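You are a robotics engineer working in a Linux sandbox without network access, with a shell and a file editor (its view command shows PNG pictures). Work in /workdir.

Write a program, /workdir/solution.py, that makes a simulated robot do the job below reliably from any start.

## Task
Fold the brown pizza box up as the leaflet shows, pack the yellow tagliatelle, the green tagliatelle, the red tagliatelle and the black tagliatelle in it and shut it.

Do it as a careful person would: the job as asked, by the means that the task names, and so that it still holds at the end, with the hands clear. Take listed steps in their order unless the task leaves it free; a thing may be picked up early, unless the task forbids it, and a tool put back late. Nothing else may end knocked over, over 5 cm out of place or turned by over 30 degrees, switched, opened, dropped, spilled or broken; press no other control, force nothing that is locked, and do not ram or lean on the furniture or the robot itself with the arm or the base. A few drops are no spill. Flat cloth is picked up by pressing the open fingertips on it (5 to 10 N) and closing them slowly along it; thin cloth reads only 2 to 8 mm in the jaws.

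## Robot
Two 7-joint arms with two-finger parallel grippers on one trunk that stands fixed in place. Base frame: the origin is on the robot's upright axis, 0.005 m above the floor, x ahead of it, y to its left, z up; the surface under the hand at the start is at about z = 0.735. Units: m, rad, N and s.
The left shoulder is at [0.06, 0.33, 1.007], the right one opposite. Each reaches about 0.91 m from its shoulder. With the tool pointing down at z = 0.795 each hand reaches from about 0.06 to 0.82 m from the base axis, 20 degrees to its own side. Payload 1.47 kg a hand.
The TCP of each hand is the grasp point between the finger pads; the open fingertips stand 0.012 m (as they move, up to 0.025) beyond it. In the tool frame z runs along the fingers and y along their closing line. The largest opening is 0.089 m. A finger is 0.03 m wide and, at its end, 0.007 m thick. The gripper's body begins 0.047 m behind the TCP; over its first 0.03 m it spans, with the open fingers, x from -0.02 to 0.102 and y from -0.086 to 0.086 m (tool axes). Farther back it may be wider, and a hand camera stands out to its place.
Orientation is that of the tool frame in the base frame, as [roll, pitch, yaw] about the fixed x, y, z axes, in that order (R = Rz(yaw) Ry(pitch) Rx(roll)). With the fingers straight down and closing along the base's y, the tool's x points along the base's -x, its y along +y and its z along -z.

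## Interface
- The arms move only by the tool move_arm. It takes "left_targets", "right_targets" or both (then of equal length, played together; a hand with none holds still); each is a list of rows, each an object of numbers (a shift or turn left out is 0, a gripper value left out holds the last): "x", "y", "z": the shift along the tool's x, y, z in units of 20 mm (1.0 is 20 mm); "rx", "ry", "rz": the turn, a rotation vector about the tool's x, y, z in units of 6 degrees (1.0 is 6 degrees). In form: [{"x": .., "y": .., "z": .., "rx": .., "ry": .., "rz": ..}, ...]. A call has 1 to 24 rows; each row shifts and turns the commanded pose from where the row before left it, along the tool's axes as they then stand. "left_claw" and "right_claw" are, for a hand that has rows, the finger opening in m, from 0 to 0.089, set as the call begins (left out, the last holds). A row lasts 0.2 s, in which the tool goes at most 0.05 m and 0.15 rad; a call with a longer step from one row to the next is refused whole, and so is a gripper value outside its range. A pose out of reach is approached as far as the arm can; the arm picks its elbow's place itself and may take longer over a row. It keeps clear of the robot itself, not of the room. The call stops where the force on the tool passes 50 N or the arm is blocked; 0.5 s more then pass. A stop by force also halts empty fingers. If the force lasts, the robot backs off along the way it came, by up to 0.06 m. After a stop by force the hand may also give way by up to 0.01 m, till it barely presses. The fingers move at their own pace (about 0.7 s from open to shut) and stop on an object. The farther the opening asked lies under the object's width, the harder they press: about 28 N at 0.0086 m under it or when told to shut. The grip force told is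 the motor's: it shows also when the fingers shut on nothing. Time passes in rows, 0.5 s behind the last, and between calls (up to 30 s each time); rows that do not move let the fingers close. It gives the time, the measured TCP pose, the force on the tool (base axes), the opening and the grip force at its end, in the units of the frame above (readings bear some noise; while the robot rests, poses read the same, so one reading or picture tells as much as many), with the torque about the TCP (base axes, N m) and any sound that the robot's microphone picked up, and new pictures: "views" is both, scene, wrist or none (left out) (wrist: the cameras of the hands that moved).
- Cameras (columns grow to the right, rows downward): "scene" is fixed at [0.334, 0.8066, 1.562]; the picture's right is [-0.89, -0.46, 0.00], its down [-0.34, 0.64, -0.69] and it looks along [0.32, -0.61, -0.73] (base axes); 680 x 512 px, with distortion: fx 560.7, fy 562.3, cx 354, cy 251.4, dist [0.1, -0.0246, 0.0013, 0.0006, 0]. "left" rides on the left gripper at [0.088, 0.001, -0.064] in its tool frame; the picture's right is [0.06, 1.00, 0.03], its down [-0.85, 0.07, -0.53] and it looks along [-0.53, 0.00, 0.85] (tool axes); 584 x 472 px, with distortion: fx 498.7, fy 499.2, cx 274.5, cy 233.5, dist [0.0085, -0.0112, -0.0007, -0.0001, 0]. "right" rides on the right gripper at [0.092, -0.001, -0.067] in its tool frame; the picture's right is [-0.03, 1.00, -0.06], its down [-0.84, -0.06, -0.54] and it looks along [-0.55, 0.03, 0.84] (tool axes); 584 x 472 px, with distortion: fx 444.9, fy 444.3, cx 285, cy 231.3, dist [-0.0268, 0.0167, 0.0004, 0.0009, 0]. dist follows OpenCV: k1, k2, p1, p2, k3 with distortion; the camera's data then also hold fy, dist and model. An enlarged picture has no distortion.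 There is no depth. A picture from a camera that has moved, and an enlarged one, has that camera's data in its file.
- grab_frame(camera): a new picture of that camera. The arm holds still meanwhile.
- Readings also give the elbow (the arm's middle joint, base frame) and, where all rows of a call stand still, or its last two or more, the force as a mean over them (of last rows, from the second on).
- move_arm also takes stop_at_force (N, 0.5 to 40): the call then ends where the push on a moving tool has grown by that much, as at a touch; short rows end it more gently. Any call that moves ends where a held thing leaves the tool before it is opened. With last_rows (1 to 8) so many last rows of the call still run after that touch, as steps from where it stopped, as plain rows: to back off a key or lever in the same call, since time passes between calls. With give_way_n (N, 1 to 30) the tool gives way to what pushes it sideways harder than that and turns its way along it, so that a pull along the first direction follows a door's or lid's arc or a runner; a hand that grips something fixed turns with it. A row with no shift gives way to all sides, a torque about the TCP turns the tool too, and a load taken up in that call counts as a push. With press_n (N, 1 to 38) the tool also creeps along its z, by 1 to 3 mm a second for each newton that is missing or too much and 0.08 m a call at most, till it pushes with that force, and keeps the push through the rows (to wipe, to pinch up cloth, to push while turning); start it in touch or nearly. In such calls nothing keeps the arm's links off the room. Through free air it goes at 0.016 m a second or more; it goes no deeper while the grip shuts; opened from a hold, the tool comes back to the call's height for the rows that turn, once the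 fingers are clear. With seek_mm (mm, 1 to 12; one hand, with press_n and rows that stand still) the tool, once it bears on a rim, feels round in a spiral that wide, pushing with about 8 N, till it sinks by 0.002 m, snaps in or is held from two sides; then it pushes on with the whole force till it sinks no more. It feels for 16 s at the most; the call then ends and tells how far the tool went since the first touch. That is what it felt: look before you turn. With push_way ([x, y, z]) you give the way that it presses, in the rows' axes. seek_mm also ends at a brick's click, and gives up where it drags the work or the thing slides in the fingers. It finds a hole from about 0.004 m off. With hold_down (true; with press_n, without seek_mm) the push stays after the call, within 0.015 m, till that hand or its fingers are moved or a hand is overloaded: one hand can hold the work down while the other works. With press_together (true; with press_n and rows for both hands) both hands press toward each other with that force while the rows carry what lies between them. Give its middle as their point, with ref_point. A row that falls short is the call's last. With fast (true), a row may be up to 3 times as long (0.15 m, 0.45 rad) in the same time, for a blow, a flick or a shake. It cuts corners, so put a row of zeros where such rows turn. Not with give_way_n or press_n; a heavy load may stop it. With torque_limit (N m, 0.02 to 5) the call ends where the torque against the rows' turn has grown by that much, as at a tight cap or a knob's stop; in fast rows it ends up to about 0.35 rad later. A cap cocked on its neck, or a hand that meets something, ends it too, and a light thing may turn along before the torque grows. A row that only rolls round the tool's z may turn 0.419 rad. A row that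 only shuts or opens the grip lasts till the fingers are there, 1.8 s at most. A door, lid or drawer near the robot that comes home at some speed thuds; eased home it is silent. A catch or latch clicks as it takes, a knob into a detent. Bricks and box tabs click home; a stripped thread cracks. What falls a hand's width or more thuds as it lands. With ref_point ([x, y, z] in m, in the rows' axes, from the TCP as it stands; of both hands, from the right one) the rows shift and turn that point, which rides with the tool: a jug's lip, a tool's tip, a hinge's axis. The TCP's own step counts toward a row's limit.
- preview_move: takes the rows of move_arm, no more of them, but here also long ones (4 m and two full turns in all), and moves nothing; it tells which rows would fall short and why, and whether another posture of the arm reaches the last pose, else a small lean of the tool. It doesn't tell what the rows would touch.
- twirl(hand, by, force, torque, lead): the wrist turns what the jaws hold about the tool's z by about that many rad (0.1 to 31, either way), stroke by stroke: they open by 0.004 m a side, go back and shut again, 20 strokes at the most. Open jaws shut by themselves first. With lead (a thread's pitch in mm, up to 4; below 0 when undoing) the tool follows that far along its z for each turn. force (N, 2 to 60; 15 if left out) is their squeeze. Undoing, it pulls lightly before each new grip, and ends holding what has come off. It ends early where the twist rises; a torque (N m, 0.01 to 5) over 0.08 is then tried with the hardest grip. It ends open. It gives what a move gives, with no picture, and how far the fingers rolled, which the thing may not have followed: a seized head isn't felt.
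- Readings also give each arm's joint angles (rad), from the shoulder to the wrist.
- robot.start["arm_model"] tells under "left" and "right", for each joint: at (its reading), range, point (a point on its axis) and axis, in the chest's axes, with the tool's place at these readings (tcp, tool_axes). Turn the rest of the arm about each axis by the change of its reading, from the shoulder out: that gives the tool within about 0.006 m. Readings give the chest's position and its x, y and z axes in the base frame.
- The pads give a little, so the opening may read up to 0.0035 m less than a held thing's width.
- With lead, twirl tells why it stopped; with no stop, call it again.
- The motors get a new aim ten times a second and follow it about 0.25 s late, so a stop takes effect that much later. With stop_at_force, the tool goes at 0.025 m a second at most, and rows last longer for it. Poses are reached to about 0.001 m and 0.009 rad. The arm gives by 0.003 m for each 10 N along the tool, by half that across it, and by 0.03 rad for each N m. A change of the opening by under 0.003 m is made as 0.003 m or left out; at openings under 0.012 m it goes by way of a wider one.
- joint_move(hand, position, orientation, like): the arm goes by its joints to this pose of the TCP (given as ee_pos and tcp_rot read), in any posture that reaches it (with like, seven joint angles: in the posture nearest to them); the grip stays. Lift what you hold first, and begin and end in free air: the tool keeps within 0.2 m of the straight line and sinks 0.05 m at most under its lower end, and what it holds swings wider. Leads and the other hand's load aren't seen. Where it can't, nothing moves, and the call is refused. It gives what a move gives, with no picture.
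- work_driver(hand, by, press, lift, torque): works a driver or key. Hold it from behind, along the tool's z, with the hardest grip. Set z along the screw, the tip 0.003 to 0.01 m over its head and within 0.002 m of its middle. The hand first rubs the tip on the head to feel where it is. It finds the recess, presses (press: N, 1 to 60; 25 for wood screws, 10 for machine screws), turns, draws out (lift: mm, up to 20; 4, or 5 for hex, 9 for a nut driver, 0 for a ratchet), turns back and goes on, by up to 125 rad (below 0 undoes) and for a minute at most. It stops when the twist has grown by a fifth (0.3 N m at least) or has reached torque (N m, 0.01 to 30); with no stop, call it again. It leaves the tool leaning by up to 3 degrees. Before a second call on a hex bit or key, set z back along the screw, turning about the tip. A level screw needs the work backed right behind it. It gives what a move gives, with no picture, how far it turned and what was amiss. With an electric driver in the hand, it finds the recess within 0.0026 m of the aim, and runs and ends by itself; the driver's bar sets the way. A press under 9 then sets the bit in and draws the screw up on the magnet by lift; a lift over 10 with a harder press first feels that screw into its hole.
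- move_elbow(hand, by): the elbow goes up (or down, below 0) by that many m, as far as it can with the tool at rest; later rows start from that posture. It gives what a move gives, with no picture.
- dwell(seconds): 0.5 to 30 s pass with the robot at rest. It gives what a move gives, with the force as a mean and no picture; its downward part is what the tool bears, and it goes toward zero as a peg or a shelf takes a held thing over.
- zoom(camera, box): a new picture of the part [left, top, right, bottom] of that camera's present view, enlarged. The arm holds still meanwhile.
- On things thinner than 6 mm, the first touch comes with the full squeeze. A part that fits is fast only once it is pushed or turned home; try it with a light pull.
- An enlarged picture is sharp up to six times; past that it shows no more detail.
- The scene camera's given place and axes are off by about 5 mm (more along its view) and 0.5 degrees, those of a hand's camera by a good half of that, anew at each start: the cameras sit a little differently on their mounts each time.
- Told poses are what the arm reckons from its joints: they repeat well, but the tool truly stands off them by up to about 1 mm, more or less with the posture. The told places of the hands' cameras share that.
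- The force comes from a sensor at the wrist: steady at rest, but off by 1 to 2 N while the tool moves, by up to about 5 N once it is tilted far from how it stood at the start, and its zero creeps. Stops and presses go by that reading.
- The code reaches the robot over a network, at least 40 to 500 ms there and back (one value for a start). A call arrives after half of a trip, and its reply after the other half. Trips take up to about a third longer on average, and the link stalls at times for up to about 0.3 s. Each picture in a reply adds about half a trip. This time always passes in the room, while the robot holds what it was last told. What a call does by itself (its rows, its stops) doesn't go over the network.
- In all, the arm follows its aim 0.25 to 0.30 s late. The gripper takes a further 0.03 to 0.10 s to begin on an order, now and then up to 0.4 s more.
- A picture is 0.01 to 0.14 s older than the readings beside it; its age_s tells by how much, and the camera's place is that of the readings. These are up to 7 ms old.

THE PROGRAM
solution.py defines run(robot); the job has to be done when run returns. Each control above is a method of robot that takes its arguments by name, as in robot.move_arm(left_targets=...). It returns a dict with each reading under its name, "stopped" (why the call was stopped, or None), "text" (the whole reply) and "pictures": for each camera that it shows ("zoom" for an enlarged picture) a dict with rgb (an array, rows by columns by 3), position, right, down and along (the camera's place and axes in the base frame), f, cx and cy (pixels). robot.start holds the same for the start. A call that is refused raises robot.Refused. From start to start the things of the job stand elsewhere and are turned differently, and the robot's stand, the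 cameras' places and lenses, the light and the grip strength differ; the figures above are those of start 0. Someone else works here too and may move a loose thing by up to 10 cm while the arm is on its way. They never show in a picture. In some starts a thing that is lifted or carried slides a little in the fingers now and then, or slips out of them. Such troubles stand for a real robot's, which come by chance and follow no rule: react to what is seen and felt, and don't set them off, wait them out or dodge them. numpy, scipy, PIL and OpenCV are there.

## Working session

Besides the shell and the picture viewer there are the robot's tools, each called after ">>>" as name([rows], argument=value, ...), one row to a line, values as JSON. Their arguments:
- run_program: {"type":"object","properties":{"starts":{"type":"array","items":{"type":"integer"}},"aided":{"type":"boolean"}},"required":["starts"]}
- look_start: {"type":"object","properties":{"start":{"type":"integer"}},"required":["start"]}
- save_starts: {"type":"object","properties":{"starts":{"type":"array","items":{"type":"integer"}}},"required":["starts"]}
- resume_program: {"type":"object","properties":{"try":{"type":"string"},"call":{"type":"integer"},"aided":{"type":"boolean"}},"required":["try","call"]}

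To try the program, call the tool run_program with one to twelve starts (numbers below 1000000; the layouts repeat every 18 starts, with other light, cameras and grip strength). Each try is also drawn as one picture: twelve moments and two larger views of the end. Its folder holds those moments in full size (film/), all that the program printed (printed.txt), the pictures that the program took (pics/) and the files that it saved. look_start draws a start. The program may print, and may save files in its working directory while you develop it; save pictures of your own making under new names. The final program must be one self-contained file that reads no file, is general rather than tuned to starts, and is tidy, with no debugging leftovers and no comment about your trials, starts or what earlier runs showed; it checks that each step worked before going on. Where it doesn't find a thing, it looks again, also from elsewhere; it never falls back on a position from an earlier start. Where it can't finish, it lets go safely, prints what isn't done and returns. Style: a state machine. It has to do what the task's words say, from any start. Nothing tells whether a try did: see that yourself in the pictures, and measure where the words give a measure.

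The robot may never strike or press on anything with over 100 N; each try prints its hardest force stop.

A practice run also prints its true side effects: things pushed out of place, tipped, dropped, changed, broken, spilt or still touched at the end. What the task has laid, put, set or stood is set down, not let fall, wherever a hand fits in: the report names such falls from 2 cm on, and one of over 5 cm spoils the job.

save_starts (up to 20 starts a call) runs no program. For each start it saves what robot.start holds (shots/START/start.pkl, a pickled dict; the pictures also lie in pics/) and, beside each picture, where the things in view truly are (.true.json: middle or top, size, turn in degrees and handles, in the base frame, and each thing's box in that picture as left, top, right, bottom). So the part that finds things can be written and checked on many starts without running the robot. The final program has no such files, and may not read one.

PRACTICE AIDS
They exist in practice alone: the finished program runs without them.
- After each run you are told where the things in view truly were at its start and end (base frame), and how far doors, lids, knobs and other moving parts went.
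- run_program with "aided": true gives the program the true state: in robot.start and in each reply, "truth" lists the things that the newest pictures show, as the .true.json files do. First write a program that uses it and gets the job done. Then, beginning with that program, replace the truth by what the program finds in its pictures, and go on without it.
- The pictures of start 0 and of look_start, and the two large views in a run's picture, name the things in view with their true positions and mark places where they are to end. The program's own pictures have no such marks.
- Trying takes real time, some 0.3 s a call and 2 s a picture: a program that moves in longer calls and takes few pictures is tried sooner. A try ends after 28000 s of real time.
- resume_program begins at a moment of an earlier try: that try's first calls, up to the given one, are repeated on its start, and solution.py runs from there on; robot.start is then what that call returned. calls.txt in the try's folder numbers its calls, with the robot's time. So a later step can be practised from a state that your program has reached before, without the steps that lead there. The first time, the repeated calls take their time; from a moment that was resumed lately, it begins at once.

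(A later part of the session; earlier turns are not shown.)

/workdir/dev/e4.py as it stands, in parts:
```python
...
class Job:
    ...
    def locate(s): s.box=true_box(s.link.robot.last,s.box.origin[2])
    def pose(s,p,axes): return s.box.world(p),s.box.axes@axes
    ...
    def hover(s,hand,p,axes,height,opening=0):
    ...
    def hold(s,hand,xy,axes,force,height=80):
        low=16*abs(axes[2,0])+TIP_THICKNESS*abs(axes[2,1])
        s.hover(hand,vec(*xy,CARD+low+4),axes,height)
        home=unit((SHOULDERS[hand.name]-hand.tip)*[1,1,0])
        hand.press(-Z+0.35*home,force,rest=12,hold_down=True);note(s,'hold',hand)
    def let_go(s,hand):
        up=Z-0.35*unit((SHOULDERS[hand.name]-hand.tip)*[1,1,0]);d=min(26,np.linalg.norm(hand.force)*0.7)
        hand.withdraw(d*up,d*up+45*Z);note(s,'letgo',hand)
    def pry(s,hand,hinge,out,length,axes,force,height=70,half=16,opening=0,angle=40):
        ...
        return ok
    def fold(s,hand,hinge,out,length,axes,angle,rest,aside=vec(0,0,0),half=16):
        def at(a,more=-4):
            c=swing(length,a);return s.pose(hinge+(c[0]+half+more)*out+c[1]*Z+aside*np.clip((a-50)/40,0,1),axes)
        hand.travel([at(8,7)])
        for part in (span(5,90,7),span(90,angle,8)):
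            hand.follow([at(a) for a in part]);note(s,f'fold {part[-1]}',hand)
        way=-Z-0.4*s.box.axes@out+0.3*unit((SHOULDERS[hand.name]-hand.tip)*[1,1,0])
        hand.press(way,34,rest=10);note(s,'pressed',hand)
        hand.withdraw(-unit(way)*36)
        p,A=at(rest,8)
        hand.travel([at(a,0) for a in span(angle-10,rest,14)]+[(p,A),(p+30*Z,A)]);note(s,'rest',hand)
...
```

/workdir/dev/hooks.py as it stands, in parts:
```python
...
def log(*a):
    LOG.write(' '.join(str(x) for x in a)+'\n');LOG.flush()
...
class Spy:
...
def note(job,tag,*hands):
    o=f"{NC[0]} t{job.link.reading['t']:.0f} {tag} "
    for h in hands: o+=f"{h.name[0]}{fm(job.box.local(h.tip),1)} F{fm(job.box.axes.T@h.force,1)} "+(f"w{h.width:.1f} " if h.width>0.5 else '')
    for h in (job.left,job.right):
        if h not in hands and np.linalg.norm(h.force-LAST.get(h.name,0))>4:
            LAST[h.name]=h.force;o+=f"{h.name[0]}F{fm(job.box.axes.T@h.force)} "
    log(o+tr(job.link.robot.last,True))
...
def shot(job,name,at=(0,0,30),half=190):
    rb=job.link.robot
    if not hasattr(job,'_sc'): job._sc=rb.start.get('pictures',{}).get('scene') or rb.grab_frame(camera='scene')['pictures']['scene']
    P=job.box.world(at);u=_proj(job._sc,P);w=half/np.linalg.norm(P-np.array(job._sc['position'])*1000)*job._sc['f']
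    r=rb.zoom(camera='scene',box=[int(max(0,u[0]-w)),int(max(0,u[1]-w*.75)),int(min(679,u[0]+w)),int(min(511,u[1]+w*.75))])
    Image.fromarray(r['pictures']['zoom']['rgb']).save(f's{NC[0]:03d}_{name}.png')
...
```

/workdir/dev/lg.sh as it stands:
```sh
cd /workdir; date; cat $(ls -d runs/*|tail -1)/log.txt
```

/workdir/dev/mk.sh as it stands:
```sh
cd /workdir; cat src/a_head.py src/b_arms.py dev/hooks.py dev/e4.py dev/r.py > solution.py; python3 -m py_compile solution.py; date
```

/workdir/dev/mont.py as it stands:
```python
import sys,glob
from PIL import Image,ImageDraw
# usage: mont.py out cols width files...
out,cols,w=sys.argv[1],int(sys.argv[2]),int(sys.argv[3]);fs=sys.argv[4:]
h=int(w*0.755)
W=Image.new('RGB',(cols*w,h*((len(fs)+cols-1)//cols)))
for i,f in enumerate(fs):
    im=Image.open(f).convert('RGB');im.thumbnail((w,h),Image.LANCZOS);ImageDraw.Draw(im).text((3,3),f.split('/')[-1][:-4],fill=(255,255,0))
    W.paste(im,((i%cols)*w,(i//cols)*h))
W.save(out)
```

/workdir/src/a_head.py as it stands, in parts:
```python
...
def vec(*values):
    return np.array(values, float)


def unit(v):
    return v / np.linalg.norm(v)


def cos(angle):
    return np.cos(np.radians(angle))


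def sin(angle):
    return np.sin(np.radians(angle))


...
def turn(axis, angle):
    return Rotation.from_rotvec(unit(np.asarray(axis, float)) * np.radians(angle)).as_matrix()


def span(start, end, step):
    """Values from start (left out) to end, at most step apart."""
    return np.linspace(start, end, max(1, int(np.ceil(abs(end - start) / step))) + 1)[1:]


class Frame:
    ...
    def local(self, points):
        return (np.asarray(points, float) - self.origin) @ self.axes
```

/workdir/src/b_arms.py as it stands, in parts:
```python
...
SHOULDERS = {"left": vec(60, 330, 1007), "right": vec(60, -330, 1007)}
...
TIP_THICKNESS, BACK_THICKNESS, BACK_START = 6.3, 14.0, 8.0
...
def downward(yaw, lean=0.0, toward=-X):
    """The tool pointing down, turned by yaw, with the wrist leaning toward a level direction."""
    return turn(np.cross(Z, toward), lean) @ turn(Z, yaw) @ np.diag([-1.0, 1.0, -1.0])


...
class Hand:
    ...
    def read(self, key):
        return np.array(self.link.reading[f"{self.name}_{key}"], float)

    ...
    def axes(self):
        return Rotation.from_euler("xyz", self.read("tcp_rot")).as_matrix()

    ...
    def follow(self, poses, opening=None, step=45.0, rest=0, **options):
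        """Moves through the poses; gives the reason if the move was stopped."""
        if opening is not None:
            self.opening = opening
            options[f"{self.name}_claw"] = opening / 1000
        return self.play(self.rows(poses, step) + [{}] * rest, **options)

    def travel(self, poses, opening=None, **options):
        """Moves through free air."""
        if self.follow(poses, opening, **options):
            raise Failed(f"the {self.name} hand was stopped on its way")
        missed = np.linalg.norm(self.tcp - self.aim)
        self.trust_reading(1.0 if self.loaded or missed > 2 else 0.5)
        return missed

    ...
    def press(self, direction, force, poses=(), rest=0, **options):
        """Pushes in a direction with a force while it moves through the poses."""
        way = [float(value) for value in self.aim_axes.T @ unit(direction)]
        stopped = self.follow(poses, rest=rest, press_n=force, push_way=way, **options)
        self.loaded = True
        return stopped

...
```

View /workdir/tmp/m.png

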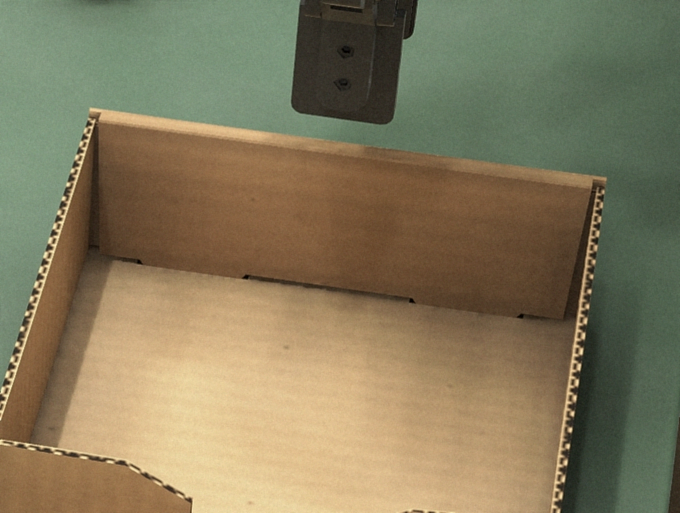

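```bash
cd /workdir
cat >> dev/e4.py <<'EOF'
    def home(s):
        R=s.right
        s.hover(R,vec(0,-82,62),downward(0),80)
        R.press(-Z+0.35*unit((SHOULDERS['right']-R.tip)*[1,1,0]),36,rest=16);note(s,'home',R)
        s.let_go(R)
    def raise_back(s):
        L,R=s.left,s.right
        s.hover(R,vec(0,-83.5,30),downward(0),90,30)
        R.follow([],0,rest=1);note(s,'grip',R)
        grip,A=s.box.local(R.aim_tip),s.box.axes.T@R.aim_axes
        def tilt(a):
            T=turn(X,a);return s.pose(vec(0,-88,0)+T@(grip-[0,-88,0]),T@A)
        def at(a):
            lean=np.interp(a,[10,90],[50,15]);T=downward(0,lean,Y)
            c=vec(0,86.5,1.5)+262*vec(0,cos(a),sin(a))+BACK_THICKNESS*vec(0,cos(lean),-sin(lean))+25*T[:,2]
            return s.pose(c,T)
        p,T=at(8)
        s.hover(L,s.box.local(p)+35*Y,s.box.axes.T@T,100)
        R.follow([tilt(a) for a in span(0,9,2)]);note(s,'tilted',R)
        L.travel([at(8)]);note(s,'under',L)
        R.follow([tilt(a) for a in span(9,0,2)]);note(s,'level',R)
        for part in (span(8,30,5),span(30,60,5),span(60,85,5),span(85,100,5)):
            L.follow([at(a) for a in part]);note(s,f'back {part[-1]}',L,R)
        L.travel([at(a) for a in span(100,35,6)]);note(s,'rest',L,R)
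        p,T=at(35);L.travel([(p+60*s.box.axes@Y,T)])
        R.follow([],30,rest=1);R.travel([s.pose((0,-83.5,120),downward(0))]);note(s,'free',R)
EOF
python3 - <<'EOF'
s=open('/workdir/dev/e4.py').read()
s=s.replace("aside=vec(0,0,0),half=16):","aside=vec(0,0,0),half=16,crush=0):")
a=s.index("        way=-Z-0.4*s.box.axes@out");b=s.index("        p,A=at(rest,8)")
s=s[:a]+"        if crush:\n"+''.join('    '+l+'\n' for l in s[a:b].splitlines())+s[b:]
s=s.replace("(span(5,90,7),span(90,angle,8))","(span(5,50,5),span(50,90,7),span(90,angle,8))")
open('/workdir/dev/e4.py','w').write(s)
EOF
cat > dev/r.py <<'EOF'
def run(robot):
    s=Job(Spy(robot));L,R=s.left,s.right
    s.box.origin[2]=741.3
    try:
        s.home();s.locate()
        s.raise_back();s.locate()
        shot(s,'back',(0,100,60),260)
        L.travel([s.pose((-150,420,200),downward(0))])
        T=downward(0,30,-Y)
        lid=lambda a,up=0:s.pose(vec(10,86.5,1.5)+140*vec(0,cos(a),sin(a))+(10+up)*vec(0,-sin(a),cos(a)),T)
        R.travel([lid(60,10)])
        R.follow([lid(a) for a in span(60,2,6)]);note(s,'laid',R)
        s.hold(R,(10,226),T,33,0)
        shot(s,'laid',(0,100,60),260)
        for sx in (1,-1):
            h=vec(77*sx,226,0)
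            L.travel([s.pose((150*sx,330,130),downward(0))])
            s.pry(L,h,sx*X,46.3,downward(0),21 if sx>0 else 14,60)
            s.fold(L,h,sx*X,46.3,downward(0),172,80,52*Y)
            L.travel([s.pose((130*sx,330,130),downward(0))])
        h=vec(10,305,0)
        L.travel([s.pose((0,400,130),downward(0))])
        s.pry(L,h,Y,45,downward(270),21,60)
        s.fold(L,h,Y,45,downward(270),110,45)
        s.let_go(R)
        R.travel([lid(a) for a in span(20,60,6)]);R.travel([s.pose((0,-100,150),T)]);note(s,'up',R)
    except Failed as e: log(e)
    shot(s,'end',(0,100,60),260)
EOF
sh dev/mk.sh
```

```text
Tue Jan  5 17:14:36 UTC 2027
```

>>> resume_program(try="024_start5", call=167, aided=true)

```text
start 5: the program ran to its end; ended at 433 s after 89 calls; force stops 0; side effects: none; picture: runs/025_start5/film.png
truly, at the start (base frame, m): brown pizza box middle [0.506, 0.111, 0.743], turned 4.0 degrees; tagliatelle middle [0.606, -0.122, 0.755], turned -168.0 degrees; brown pizza box inside top [0.506, 0.113, 0.744], turned 4.0 degrees; tagliatelle middle [0.66, -0.338, 0.755], turned 7.0 degrees; tagliatelle middle [0.719, -0.097, 0.755], turned 76.0 degrees; tagliatelle middle [0.727, -0.189, 0.755], turned -147.0 degrees; brown pizza box right back ear middle [0.605, 0.231, 0.743], turned to 0.0 degrees (shut 90.0, open 0.0); brown pizza box back wall middle [0.497, 0.224, 0.743], turned to -0.0 degrees (shut 90.0, open 0.0); brown pizza box right side middle [0.614, 0.119, 0.743], turned to -0.0 degrees (shut 90.0, open 0.0); brown pizza box right lid wing middle [0.586, 0.342, 0.743], turned to 0.0 degrees (shut 90.0, open 0.0); brown pizza box lid middle [0.489, 0.332, 0.743], turned to 0.0 degrees (shut 90.0, open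 0.0); brown pizza box left back ear middle [0.389, 0.215, 0.743], turned to 0.0 degrees (shut 90.0, open 0.0); brown pizza box left side middle [0.398, 0.103, 0.743], turned to -0.0 degrees (shut 90.0, open 0.0); brown pizza box right front ear middle [0.622, 0.007, 0.743], turned to -0.0 degrees (shut 90.0, open 0.0); brown pizza box inner wall middle [0.519, -0.061, 0.743], turned to -0.0 degrees (shut 90.0, open 0.0); brown pizza box left lid wing middle [0.391, 0.327, 0.743], turned to 0.0 degrees (shut 90.0, open 0.0)
truly, at the end (base frame, m): brown pizza box middle [0.456, 0.101, 0.784], turned 4.0 degrees; tagliatelle middle [0.606, -0.122, 0.755], turned -168.0 degrees; tagliatelle middle [0.66, -0.338, 0.755], turned 7.0 degrees; tagliatelle middle [0.719, -0.097, 0.755], turned 76.0 degrees; tagliatelle middle [0.727, -0.189, 0.755], turned -147.0 degrees; brown pizza box wall top middle [0.459, 0.054, 0.871], turned to 90.0 degrees (shut 90.0, open 0.0); brown pizza box front wall middle [0.46, 0.038, 0.849], turned to 89.5 degrees (shut 90.0, open 0.0); brown pizza box right front ear middle [0.512, 0.044, 0.848], turned to 89.6 degrees (shut 90.0, open 0.0); brown pizza box inner wall middle [0.46, 0.044, 0.846], turned to 89.3 degrees (shut 90.0, open 0.0); brown pizza box left front ear middle [0.408, 0.038, 0.848], turned to 89.6 degrees (shut 90.0, open 0.0); brown pizza box lid flap middle [0.435, 0.415, 0.743], turned to 1.0 degrees (shut 90.0, open 0.0); brown pizza box right side middle [0.536, 0.119, 0.808], turned to 89.9 degrees (shut 90.0, open 0.0); brown pizza box left side middle [0.374, 0.109, 0.808], turned to 89.8 degrees (shut 90.0, open 0.0); brown pizza box lid middle [0.442, 0.312, 0.743], turned to -0.2 degrees (shut 90.0, open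 0.0); brown pizza box right lid wing middle [0.539, 0.321, 0.743], turned to 0.2 degrees (shut 90.0, open 0.0); brown pizza box left lid wing middle [0.345, 0.309, 0.743], turned to -0.5 degrees (shut 90.0, open 0.0)
truly, parts that move: brown pizza box right back ear turns from 90 (shut) to 0 (open) degrees: 0 at the start, 0 to 88.8 on the way, 88.1 at the end; brown pizza box back wall turns from 90 (shut) to 0 (open) degrees: -0 at the start, -0.1 to 34.5 on the way, 28.9 at the end; brown pizza box right side turns from 90 (shut) to 0 (open) degrees: -0 at the start, -0 to 90 on the way, 89.9 at the end; brown pizza box right lid wing turns from 90 (shut) to 0 (open) degrees: 0 at the start, 0 to 0.4 on the way, 0.2 at the end; brown pizza box lid turns from 90 (shut) to 0 (open) degrees: 0 at the start, -0.6 to 14.2 on the way, -0.2 at the end; brown pizza box left back ear turns from 90 (shut) to 0 (open) degrees: 0 at the start, 0 to 85.5 on the way, 84.6 at the end; brown pizza box left side turns from 90 (shut) to 0 (open) degrees: -0 at the start, -0 to 90 on the way, 89.8 at the end; brown pizza box right front ear turns from 90 (shut) to 0 (open) degrees: -0 at the start, -0 to 89.6 on the way, 89.6 at the end
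```

```bash
sh /workdir/dev/lg.sh; cd /workdir; python3 dev/mont.py tmp/m.png 3 500 runs/025*/s0*.png
```

```text
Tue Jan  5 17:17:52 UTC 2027
   ! 2 heard: click, click
2 t299 home r(-1.7 -81.6 56.2) F(-0.2 -2.1 31.0) box(478 127 743)4 F=90 I=88 LBe=85 LFe=90 Ls=90 RBe=89 Rs=90 T=91 
3 t301 letgo r(-3.0 -84.4 96.7) F(-0.1 -1.0 0.6) box(477 125 743)4 
5 t303 grip r(-0.2 -83.4 30.7) F(0.0 -0.9 1.0) w9.6 
7 t307 tilted r(0.4 -88.3 30.9) F(0.2 -0.7 0.2) w9.6 box(478 123 755)4 tilt8 
8 t308 under l(-0.7 336.5 11.5) F(-1.3 0.7 -1.3) 
9 t310 level r(-0.0 -83.9 30.6) F(0.3 -0.9 0.5) w9.6 box(477 124 743)4 Lid=4 
10 t311 back 30.0 l(0.0 306.9 104.9) F(-1.1 2.2 -1.3) r(-0.1 -84.1 30.6) F(-0.2 -2.3 0.7) w9.6 box(477 124 745)4 tilt1 Lid=14 Fl=2 
11 t313 back 60.0 l(0.0 218.6 199.8) F(-0.4 1.8 -1.1) r(-0.1 -83.7 30.7) F(0.2 -1.5 0.6) w9.6 
12 t315 back 85.0 l(-0.8 115.7 234.6) F(-0.9 1.5 -1.0) r(-0.2 -83.8 30.6) F(0.4 -1.6 0.3) w9.6 Lid=12 
13 t316 back 100.0 l(0.1 48.1 232.1) F(-1.1 1.9 -1.1) r(0.2 -84.1 30.6) F(0.7 -1.6 0.2) w9.6 
14 t319 rest l(-0.6 296.4 123.6) F(-0.4 0.0 -1.3) r(-0.0 -83.7 30.9) F(0.4 -0.8 0.9) w9.6 box(477 124 743)4 Lid=0 
17 t322 free r(-0.3 -83.8 120.4) F(0.3 -0.8 0.0) w29.6 
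22 t329 laid r(10.6 226.2 16.0) F(0.9 -0.8 0.4) w29.6 box(477 137 786)4 tilt30 B=30 
   ! 24 stopped in row 12 (right hand): the arm was blocked (hand on something outside); the commanded pose is now the measured one
24 t333 hold r(9.4 225.1 6.0) F(0.6 2.1 21.9) 
28 t340 table l(145.1 225.5 0.1) F(-0.9 0.6 -0.2) 
29 t340 load l(139.4 225.8 0.2) F(-0.6 0.3 -0.9) 
30 t342 load l(134.2 225.9 0.4) F(1.3 0.2 -0.5) box(474 136 786)4 tilt30 
31 t343 load l(129.1 227.0 0.4) F(4.2 1.2 0.2) box(471 136 786)5 tilt30 
32 t344 load l(124.4 228.3 1.1) F(8.4 2.9 -0.9) rF(-6 -3 2) box(467 136 786)5 tilt30 
33 t345 load l(119.7 229.4 1.8) F(12.2 4.1 -0.1) box(463 137 785)5 tilt30 
34 t346 load l(116.5 229.7 2.2) F(15.0 4.2 -0.7) rF(-12 -5 4) box(461 137 785)5 tilt29 
35 t347 load l(114.6 229.8 2.5) F(16.6 4.5 -1.0) box(460 137 785)6 tilt29 
36 t348 pry 14.0 l(111.1 230.0 9.7) F(12.0 5.4 -2.5) 
37 t350 pry 28.0 l(104.3 227.2 18.9) F(1.7 3.2 1.0) rF(-3 -3 1) 
38 t352 pry 40.0 l(99.4 225.8 25.6) F(-0.7 0.4 -0.6) 
39 t353 free l(122.7 226.1 19.2) F(-1.1 0.2 -1.3) rF(2 -1 1) 
41 t356 fold 50.0 l(119.8 226.1 24.3) F(-0.9 0.7 -0.8) 
42 t358 fold 90.0 l(90.6 277.5 33.5) F(-0.9 0.3 -1.2) 
43 t361 fold 172.0 l(53.1 277.7 9.2) F(-0.7 -0.1 -0.8) 
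44 t363 rest l(110.8 265.4 62.3) F(-0.9 0.5 -0.8) 
48 t370 table l(-146.5 226.2 3.0) F(-1.0 0.7 -0.7) 
49 t371 load l(-140.6 226.3 2.8) F(-0.8 0.4 -1.0) 
50 t372 load l(-134.0 225.8 3.0) F(-0.9 0.5 -0.9) 
51 t373 load l(-128.2 226.0 3.3) F(-0.9 0.2 -0.6) 
52 t374 load l(-122.7 225.9 3.4) F(-2.1 0.9 1.6) 
53 t375 load l(-116.2 225.8 3.1) F(-1.9 0.1 1.4) 
54 t376 load l(-111.1 225.8 3.1) F(-4.6 1.2 2.1) 
55 t377 load l(-106.3 226.2 3.1) F(-6.5 1.9 3.1) rF(6 -2 -1) 
56 t379 pry 14.0 l(-105.0 227.3 11.7) F(-4.8 3.5 -3.8) 
57 t381 pry 28.0 l(-100.4 226.3 23.0) F(-3.0 1.7 -2.5) 
58 t382 pry 40.0 l(-96.2 226.8 30.0) F(-5.8 2.7 -4.0) 
59 t384 free l(-114.4 226.1 22.3) F(-0.9 0.9 -0.9) rF(1 -0 0) box(460 137 785)5 tilt29 
61 t387 fold 50.0 l(-120.4 225.7 23.2) F(-0.6 0.6 -1.2) 
62 t389 fold 90.0 l(-90.8 278.4 31.7) F(-0.9 0.4 -1.2) 
63 t392 fold 172.0 l(-53.3 278.3 6.8) F(-0.8 0.6 -0.5) 
64 t394 rest l(-110.4 264.9 61.4) F(-0.9 0.2 -0.7) 
69 t404 table l(11.1 372.7 0.3) F(-0.6 -0.1 -0.7) box(459 140 785)5 tilt29 
70 t405 load l(11.3 366.4 0.1) F(-0.7 1.1 -0.7) box(459 137 785)5 tilt29 
71 t406 load l(10.9 360.1 0.3) F(-0.7 1.1 -1.2) box(459 131 785)5 tilt29 
72 t407 load l(11.1 354.3 0.2) F(-0.7 1.1 -1.0) box(458 125 785)4 tilt29 
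73 t408 load l(11.3 348.3 0.3) F(-1.0 0.7 -0.9) box(458 119 784)4 tilt29 Fl=1 
74 t410 load l(10.5 341.7 0.1) F(-0.6 0.7 -0.8) box(457 112 784)4 tilt29 
75 t410 load l(11.1 336.6 0.2) F(-0.9 1.0 -1.4) box(457 107 784)4 tilt29 
76 t412 load l(10.6 330.0 0.4) F(-0.6 0.6 -0.8) box(456 101 784)4 tilt29 
77 t413 pry 14.0 l(11.1 328.9 10.7) F(-0.7 0.1 -1.0) 
78 t415 pry 28.0 l(11.1 324.9 21.8) F(-0.8 0.3 -1.2) 
79 t417 pry 40.0 l(11.4 319.3 29.6) F(-0.9 0.4 -1.3) 
80 t418 free l(10.6 338.1 19.6) F(-0.9 0.5 -1.2) 
82 t421 fold 50.0 l(9.7 347.4 22.0) F(-0.4 0.5 -0.8) 
83 t423 fold 90.0 l(9.6 318.4 31.3) F(-0.6 0.3 -1.0) 
84 t424 fold 110.0 l(10.0 306.6 32.7) F(-0.9 0.6 -1.0) 
85 t426 rest l(9.7 362.2 51.2) F(-1.1 0.1 -1.3) 
86 t428 letgo r(9.5 225.6 52.1) F(1.1 -1.1 -0.2) 
88 t432 up r(0.2 -99.3 150.6) F(0.9 -0.9 -0.2) RFe=90 
```

View /workdir/tmp/m.png

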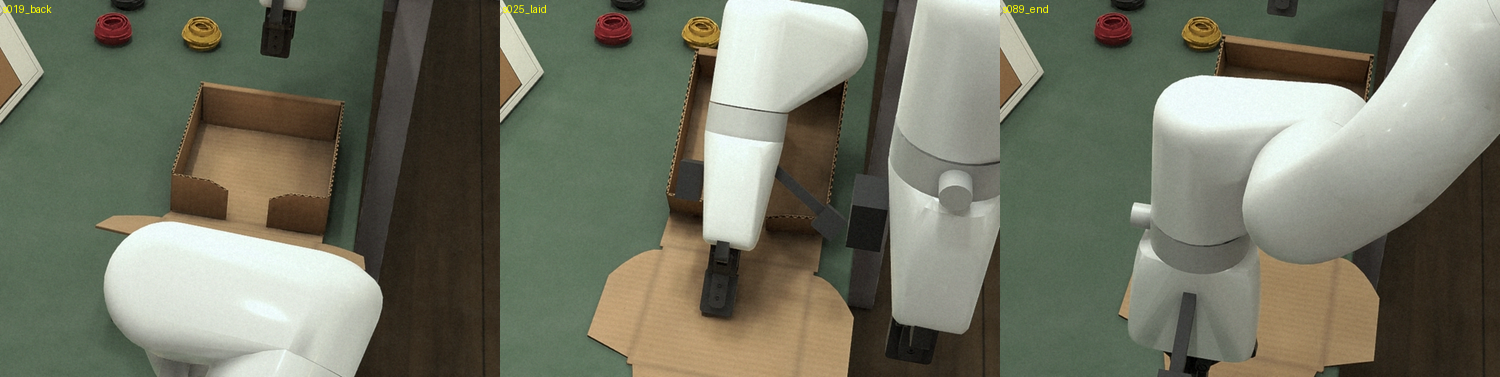

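```bash
cd /workdir && ls . src dev runs tmp && cat dev/mk.sh dev/lg.sh && cat src/a_head.py src/b_arms.py
```

```text
.:
__pycache__
dev
pics
runs
shots
solution.py
src
start0
tmp

dev:
e1.py
e2.py
e3.py
e4.py
hooks.py
lg.sh
lib0.py
mk.sh
mont.py
r.py

runs:
002_start4
003_start4
004_start13
005_start5
006_start5
007_start5
008_start5
009_start5
010_start5
011_start5
012_start4
013_start4
014_start5
015_start5
016_start5
017_start5
018_start5
019_start5
020_start5
021_start5
022_start5
023_start5
024_start5
025_start5

src:
a_head.py
b_arms.py

tmp:
all0.png
all1.png
all2.png
g.py
g_open.png
g_open2.png
g_shut.png
g_shut2.png
g_side.png
g_side2.png
leaf.png
leaf.py
m.png
maps.py
ortho.png
ortho.py
tab.py
cd /workdir; cat src/a_head.py src/b_arms.py dev/hooks.py dev/e4.py dev/r.py > solution.py; python3 -m py_compile solution.py; date
cd /workdir; date; cat $(ls -d runs/*|tail -1)/log.txt
"""Fold the pizza box as its leaflet shows, pack the four tagliatelle nests in it and shut it.

Lengths are in millimetres and angles in degrees. The box's frame has its origin on the table under
the middle of the bottom panel, y toward the lid and z up.
"""
import cv2
import numpy as np
from scipy import ndimage
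from scipy.optimize import least_squares
from scipy.spatial.transform import Rotation

X, Y, Z = np.eye(3)


class Failed(Exception):
    """A step that did not work."""


def vec(*values):
    return np.array(values, float)


def unit(v):
    return v / np.linalg.norm(v)


def cos(angle):
    return np.cos(np.radians(angle))


def sin(angle):
    return np.sin(np.radians(angle))


def bearing(x, y):
    return np.degrees(np.arctan2(y, x))


def turn(axis, angle):
    return Rotation.from_rotvec(unit(np.asarray(axis, float)) * np.radians(angle)).as_matrix()


def span(start, end, step):
    """Values from start (left out) to end, at most step apart."""
    return np.linspace(start, end, max(1, int(np.ceil(abs(end - start) / step))) + 1)[1:]


class Frame:
    """A place and heading on the table."""

    def __init__(self, origin, yaw):
        self.origin, self.yaw, self.axes = np.array(origin, float), yaw, turn(Z, yaw)

    def world(self, points):
        return np.asarray(points, float) @ self.axes.T + self.origin

    def local(self, points):
        return (np.asarray(points, float) - self.origin) @ self.axes


# ---------------------------------------------------------------- the hands

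SHOULDERS = {"left": vec(60, 330, 1007), "right": vec(60, -330, 1007)}
WRIST_REACH = 632.0
WIDE_OPEN = 89.0
TIP_THICKNESS, BACK_THICKNESS, BACK_START = 6.3, 14.0, 8.0


def finger_length(opening):
    """How far the fingertips stand beyond the TCP; they swing on links 55 mm long."""
    return np.sqrt(55.0 ** 2 - (opening / 2 - 9.0) ** 2) - 30.0


def downward(yaw, lean=0.0, toward=-X):
    """The tool pointing down, turned by yaw, with the wrist leaning toward a level direction."""
    return turn(np.cross(Z, toward), lean) @ turn(Z, yaw) @ np.diag([-1.0, 1.0, -1.0])


class Link:
    """The robot and its latest readings."""

    def __init__(self, robot):
        self.robot, self.reading = robot, robot.start
        self.heard = ""

    def move(self, **arguments):
        self.reading = self.robot.move_arm(**arguments)
        self.heard += " ".join(line for line in self.reading["text"].splitlines() if "click" in line)
        return self.reading["stopped"]


class Hand:
    """One gripper, moved by the point between its fingertips."""

    def __init__(self, link, name):
        self.link, self.name = link, name
        self.opening = self.width
        self.loaded = False
        self.aim, self.aim_axes = self.tcp, self.axes

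    def read(self, key):
        return np.array(self.link.reading[f"{self.name}_{key}"], float)

    @property
    def tcp(self):
        return self.read("ee_pos") * 1000

    @property
    def axes(self):
        return Rotation.from_euler("xyz", self.read("tcp_rot")).as_matrix()

    @property
    def width(self):
        return float(self.read("gripper_width")) * 1000

    @property
    def tip(self):
        return self.tcp + self.axes[:, 2] * finger_length(self.width)

    @property
    def aim_tip(self):
        return self.aim + self.aim_axes[:, 2] * finger_length(self.opening)

    @property
    def force(self):
        return self.read("mean force" if f"{self.name}_mean force" in self.link.reading else "force")

    def wrist_distance(self, tip, axes):
        """How far the wrist joint is from the shoulder with the shut fingertips at this pose."""
        along = axes[:, 2]
        rest = SHOULDERS[self.name] - (tip - 272.0 * along)
        return np.hypot(rest @ along, np.linalg.norm(rest - (rest @ along) * along) - 76.0)

    def trust_reading(self, share=1.0):
        """Draws the pose that the rows start from toward the measured one; for an unloaded hand."""
        error = Rotation.from_matrix(self.aim_axes.T @ self.axes).as_rotvec()
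        self.aim = self.aim + share * (self.tcp - self.aim)
        self.aim_axes = self.aim_axes @ Rotation.from_rotvec(share * error).as_matrix()
        self.loaded = False

    def rows(self, poses, step=45.0, twist=8.0):
        """The rows that lead through these (tip, axes) poses."""
        rows = []
        for tip, axes in poses:
            shift = tip - axes[:, 2] * finger_length(self.opening) - self.aim
            rotation = np.degrees(Rotation.from_matrix(self.aim_axes.T @ axes).as_rotvec())
            count = int(max(1, np.ceil(np.linalg.norm(shift) / step), np.ceil(np.linalg.norm(rotation) / twist)))
            for _ in range(count):
                values = [*(self.aim_axes.T @ shift / count / 20), *(rotation / count / 6)]
                rows.append(dict(zip(("x", "y", "z", "rx", "ry", "rz"), map(float, values))))
                self.aim = self.aim + shift / count
                self.aim_axes = self.aim_axes @ Rotation.from_rotvec(np.radians(rotation) / count).as_matrix()
        return rows

    def play(self, rows, **options):
        for first in range(0, len(rows), 24):
            stopped = self.link.move(**{f"{self.name}_targets": rows[first:first + 24]}, **options)
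            if stopped:
                self.trust_reading()
                return stopped
        return None

    def follow(self, poses, opening=None, step=45.0, rest=0, **options):
        """Moves through the poses; gives the reason if the move was stopped."""
        if opening is not None:
            self.opening = opening
            options[f"{self.name}_claw"] = opening / 1000
        return self.play(self.rows(poses, step) + [{}] * rest, **options)

    def travel(self, poses, opening=None, **options):
        """Moves through free air."""
        if self.follow(poses, opening, **options):
            raise Failed(f"the {self.name} hand was stopped on its way")
        missed = np.linalg.norm(self.tcp - self.aim)
        self.trust_reading(1.0 if self.loaded or missed > 2 else 0.5)
        return missed

    def spin(self, angle):
        """Rolls the tool about its own axis, counterclockwise from above."""
        count = int(np.ceil(abs(angle) / 23))
        if count:
            self.aim_axes = self.aim_axes @ turn(Z, -angle)
            self.play([{"rz": -angle / count / 6}] * count)
            self.trust_reading()

    def feel(self, shift, force=3.0, step=2.0):
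        """Creeps by the shift till the tool touches something; tells whether it did."""
        return bool(self.follow([(self.aim_tip + shift, self.aim_axes)], step=step, stop_at_force=force))

    def press(self, direction, force, poses=(), rest=0, **options):
        """Pushes in a direction with a force while it moves through the poses."""
        way = [float(value) for value in self.aim_axes.T @ unit(direction)]
        stopped = self.follow(poses, rest=rest, press_n=force, push_way=way, **options)
        self.loaded = True
        return stopped

    def withdraw(self, *shifts):
        """Leaves a contact by shifts, each from where the hand is aimed now."""
        self.travel([(self.aim_tip + shift, self.aim_axes) for shift in shifts], step=20.0)
```

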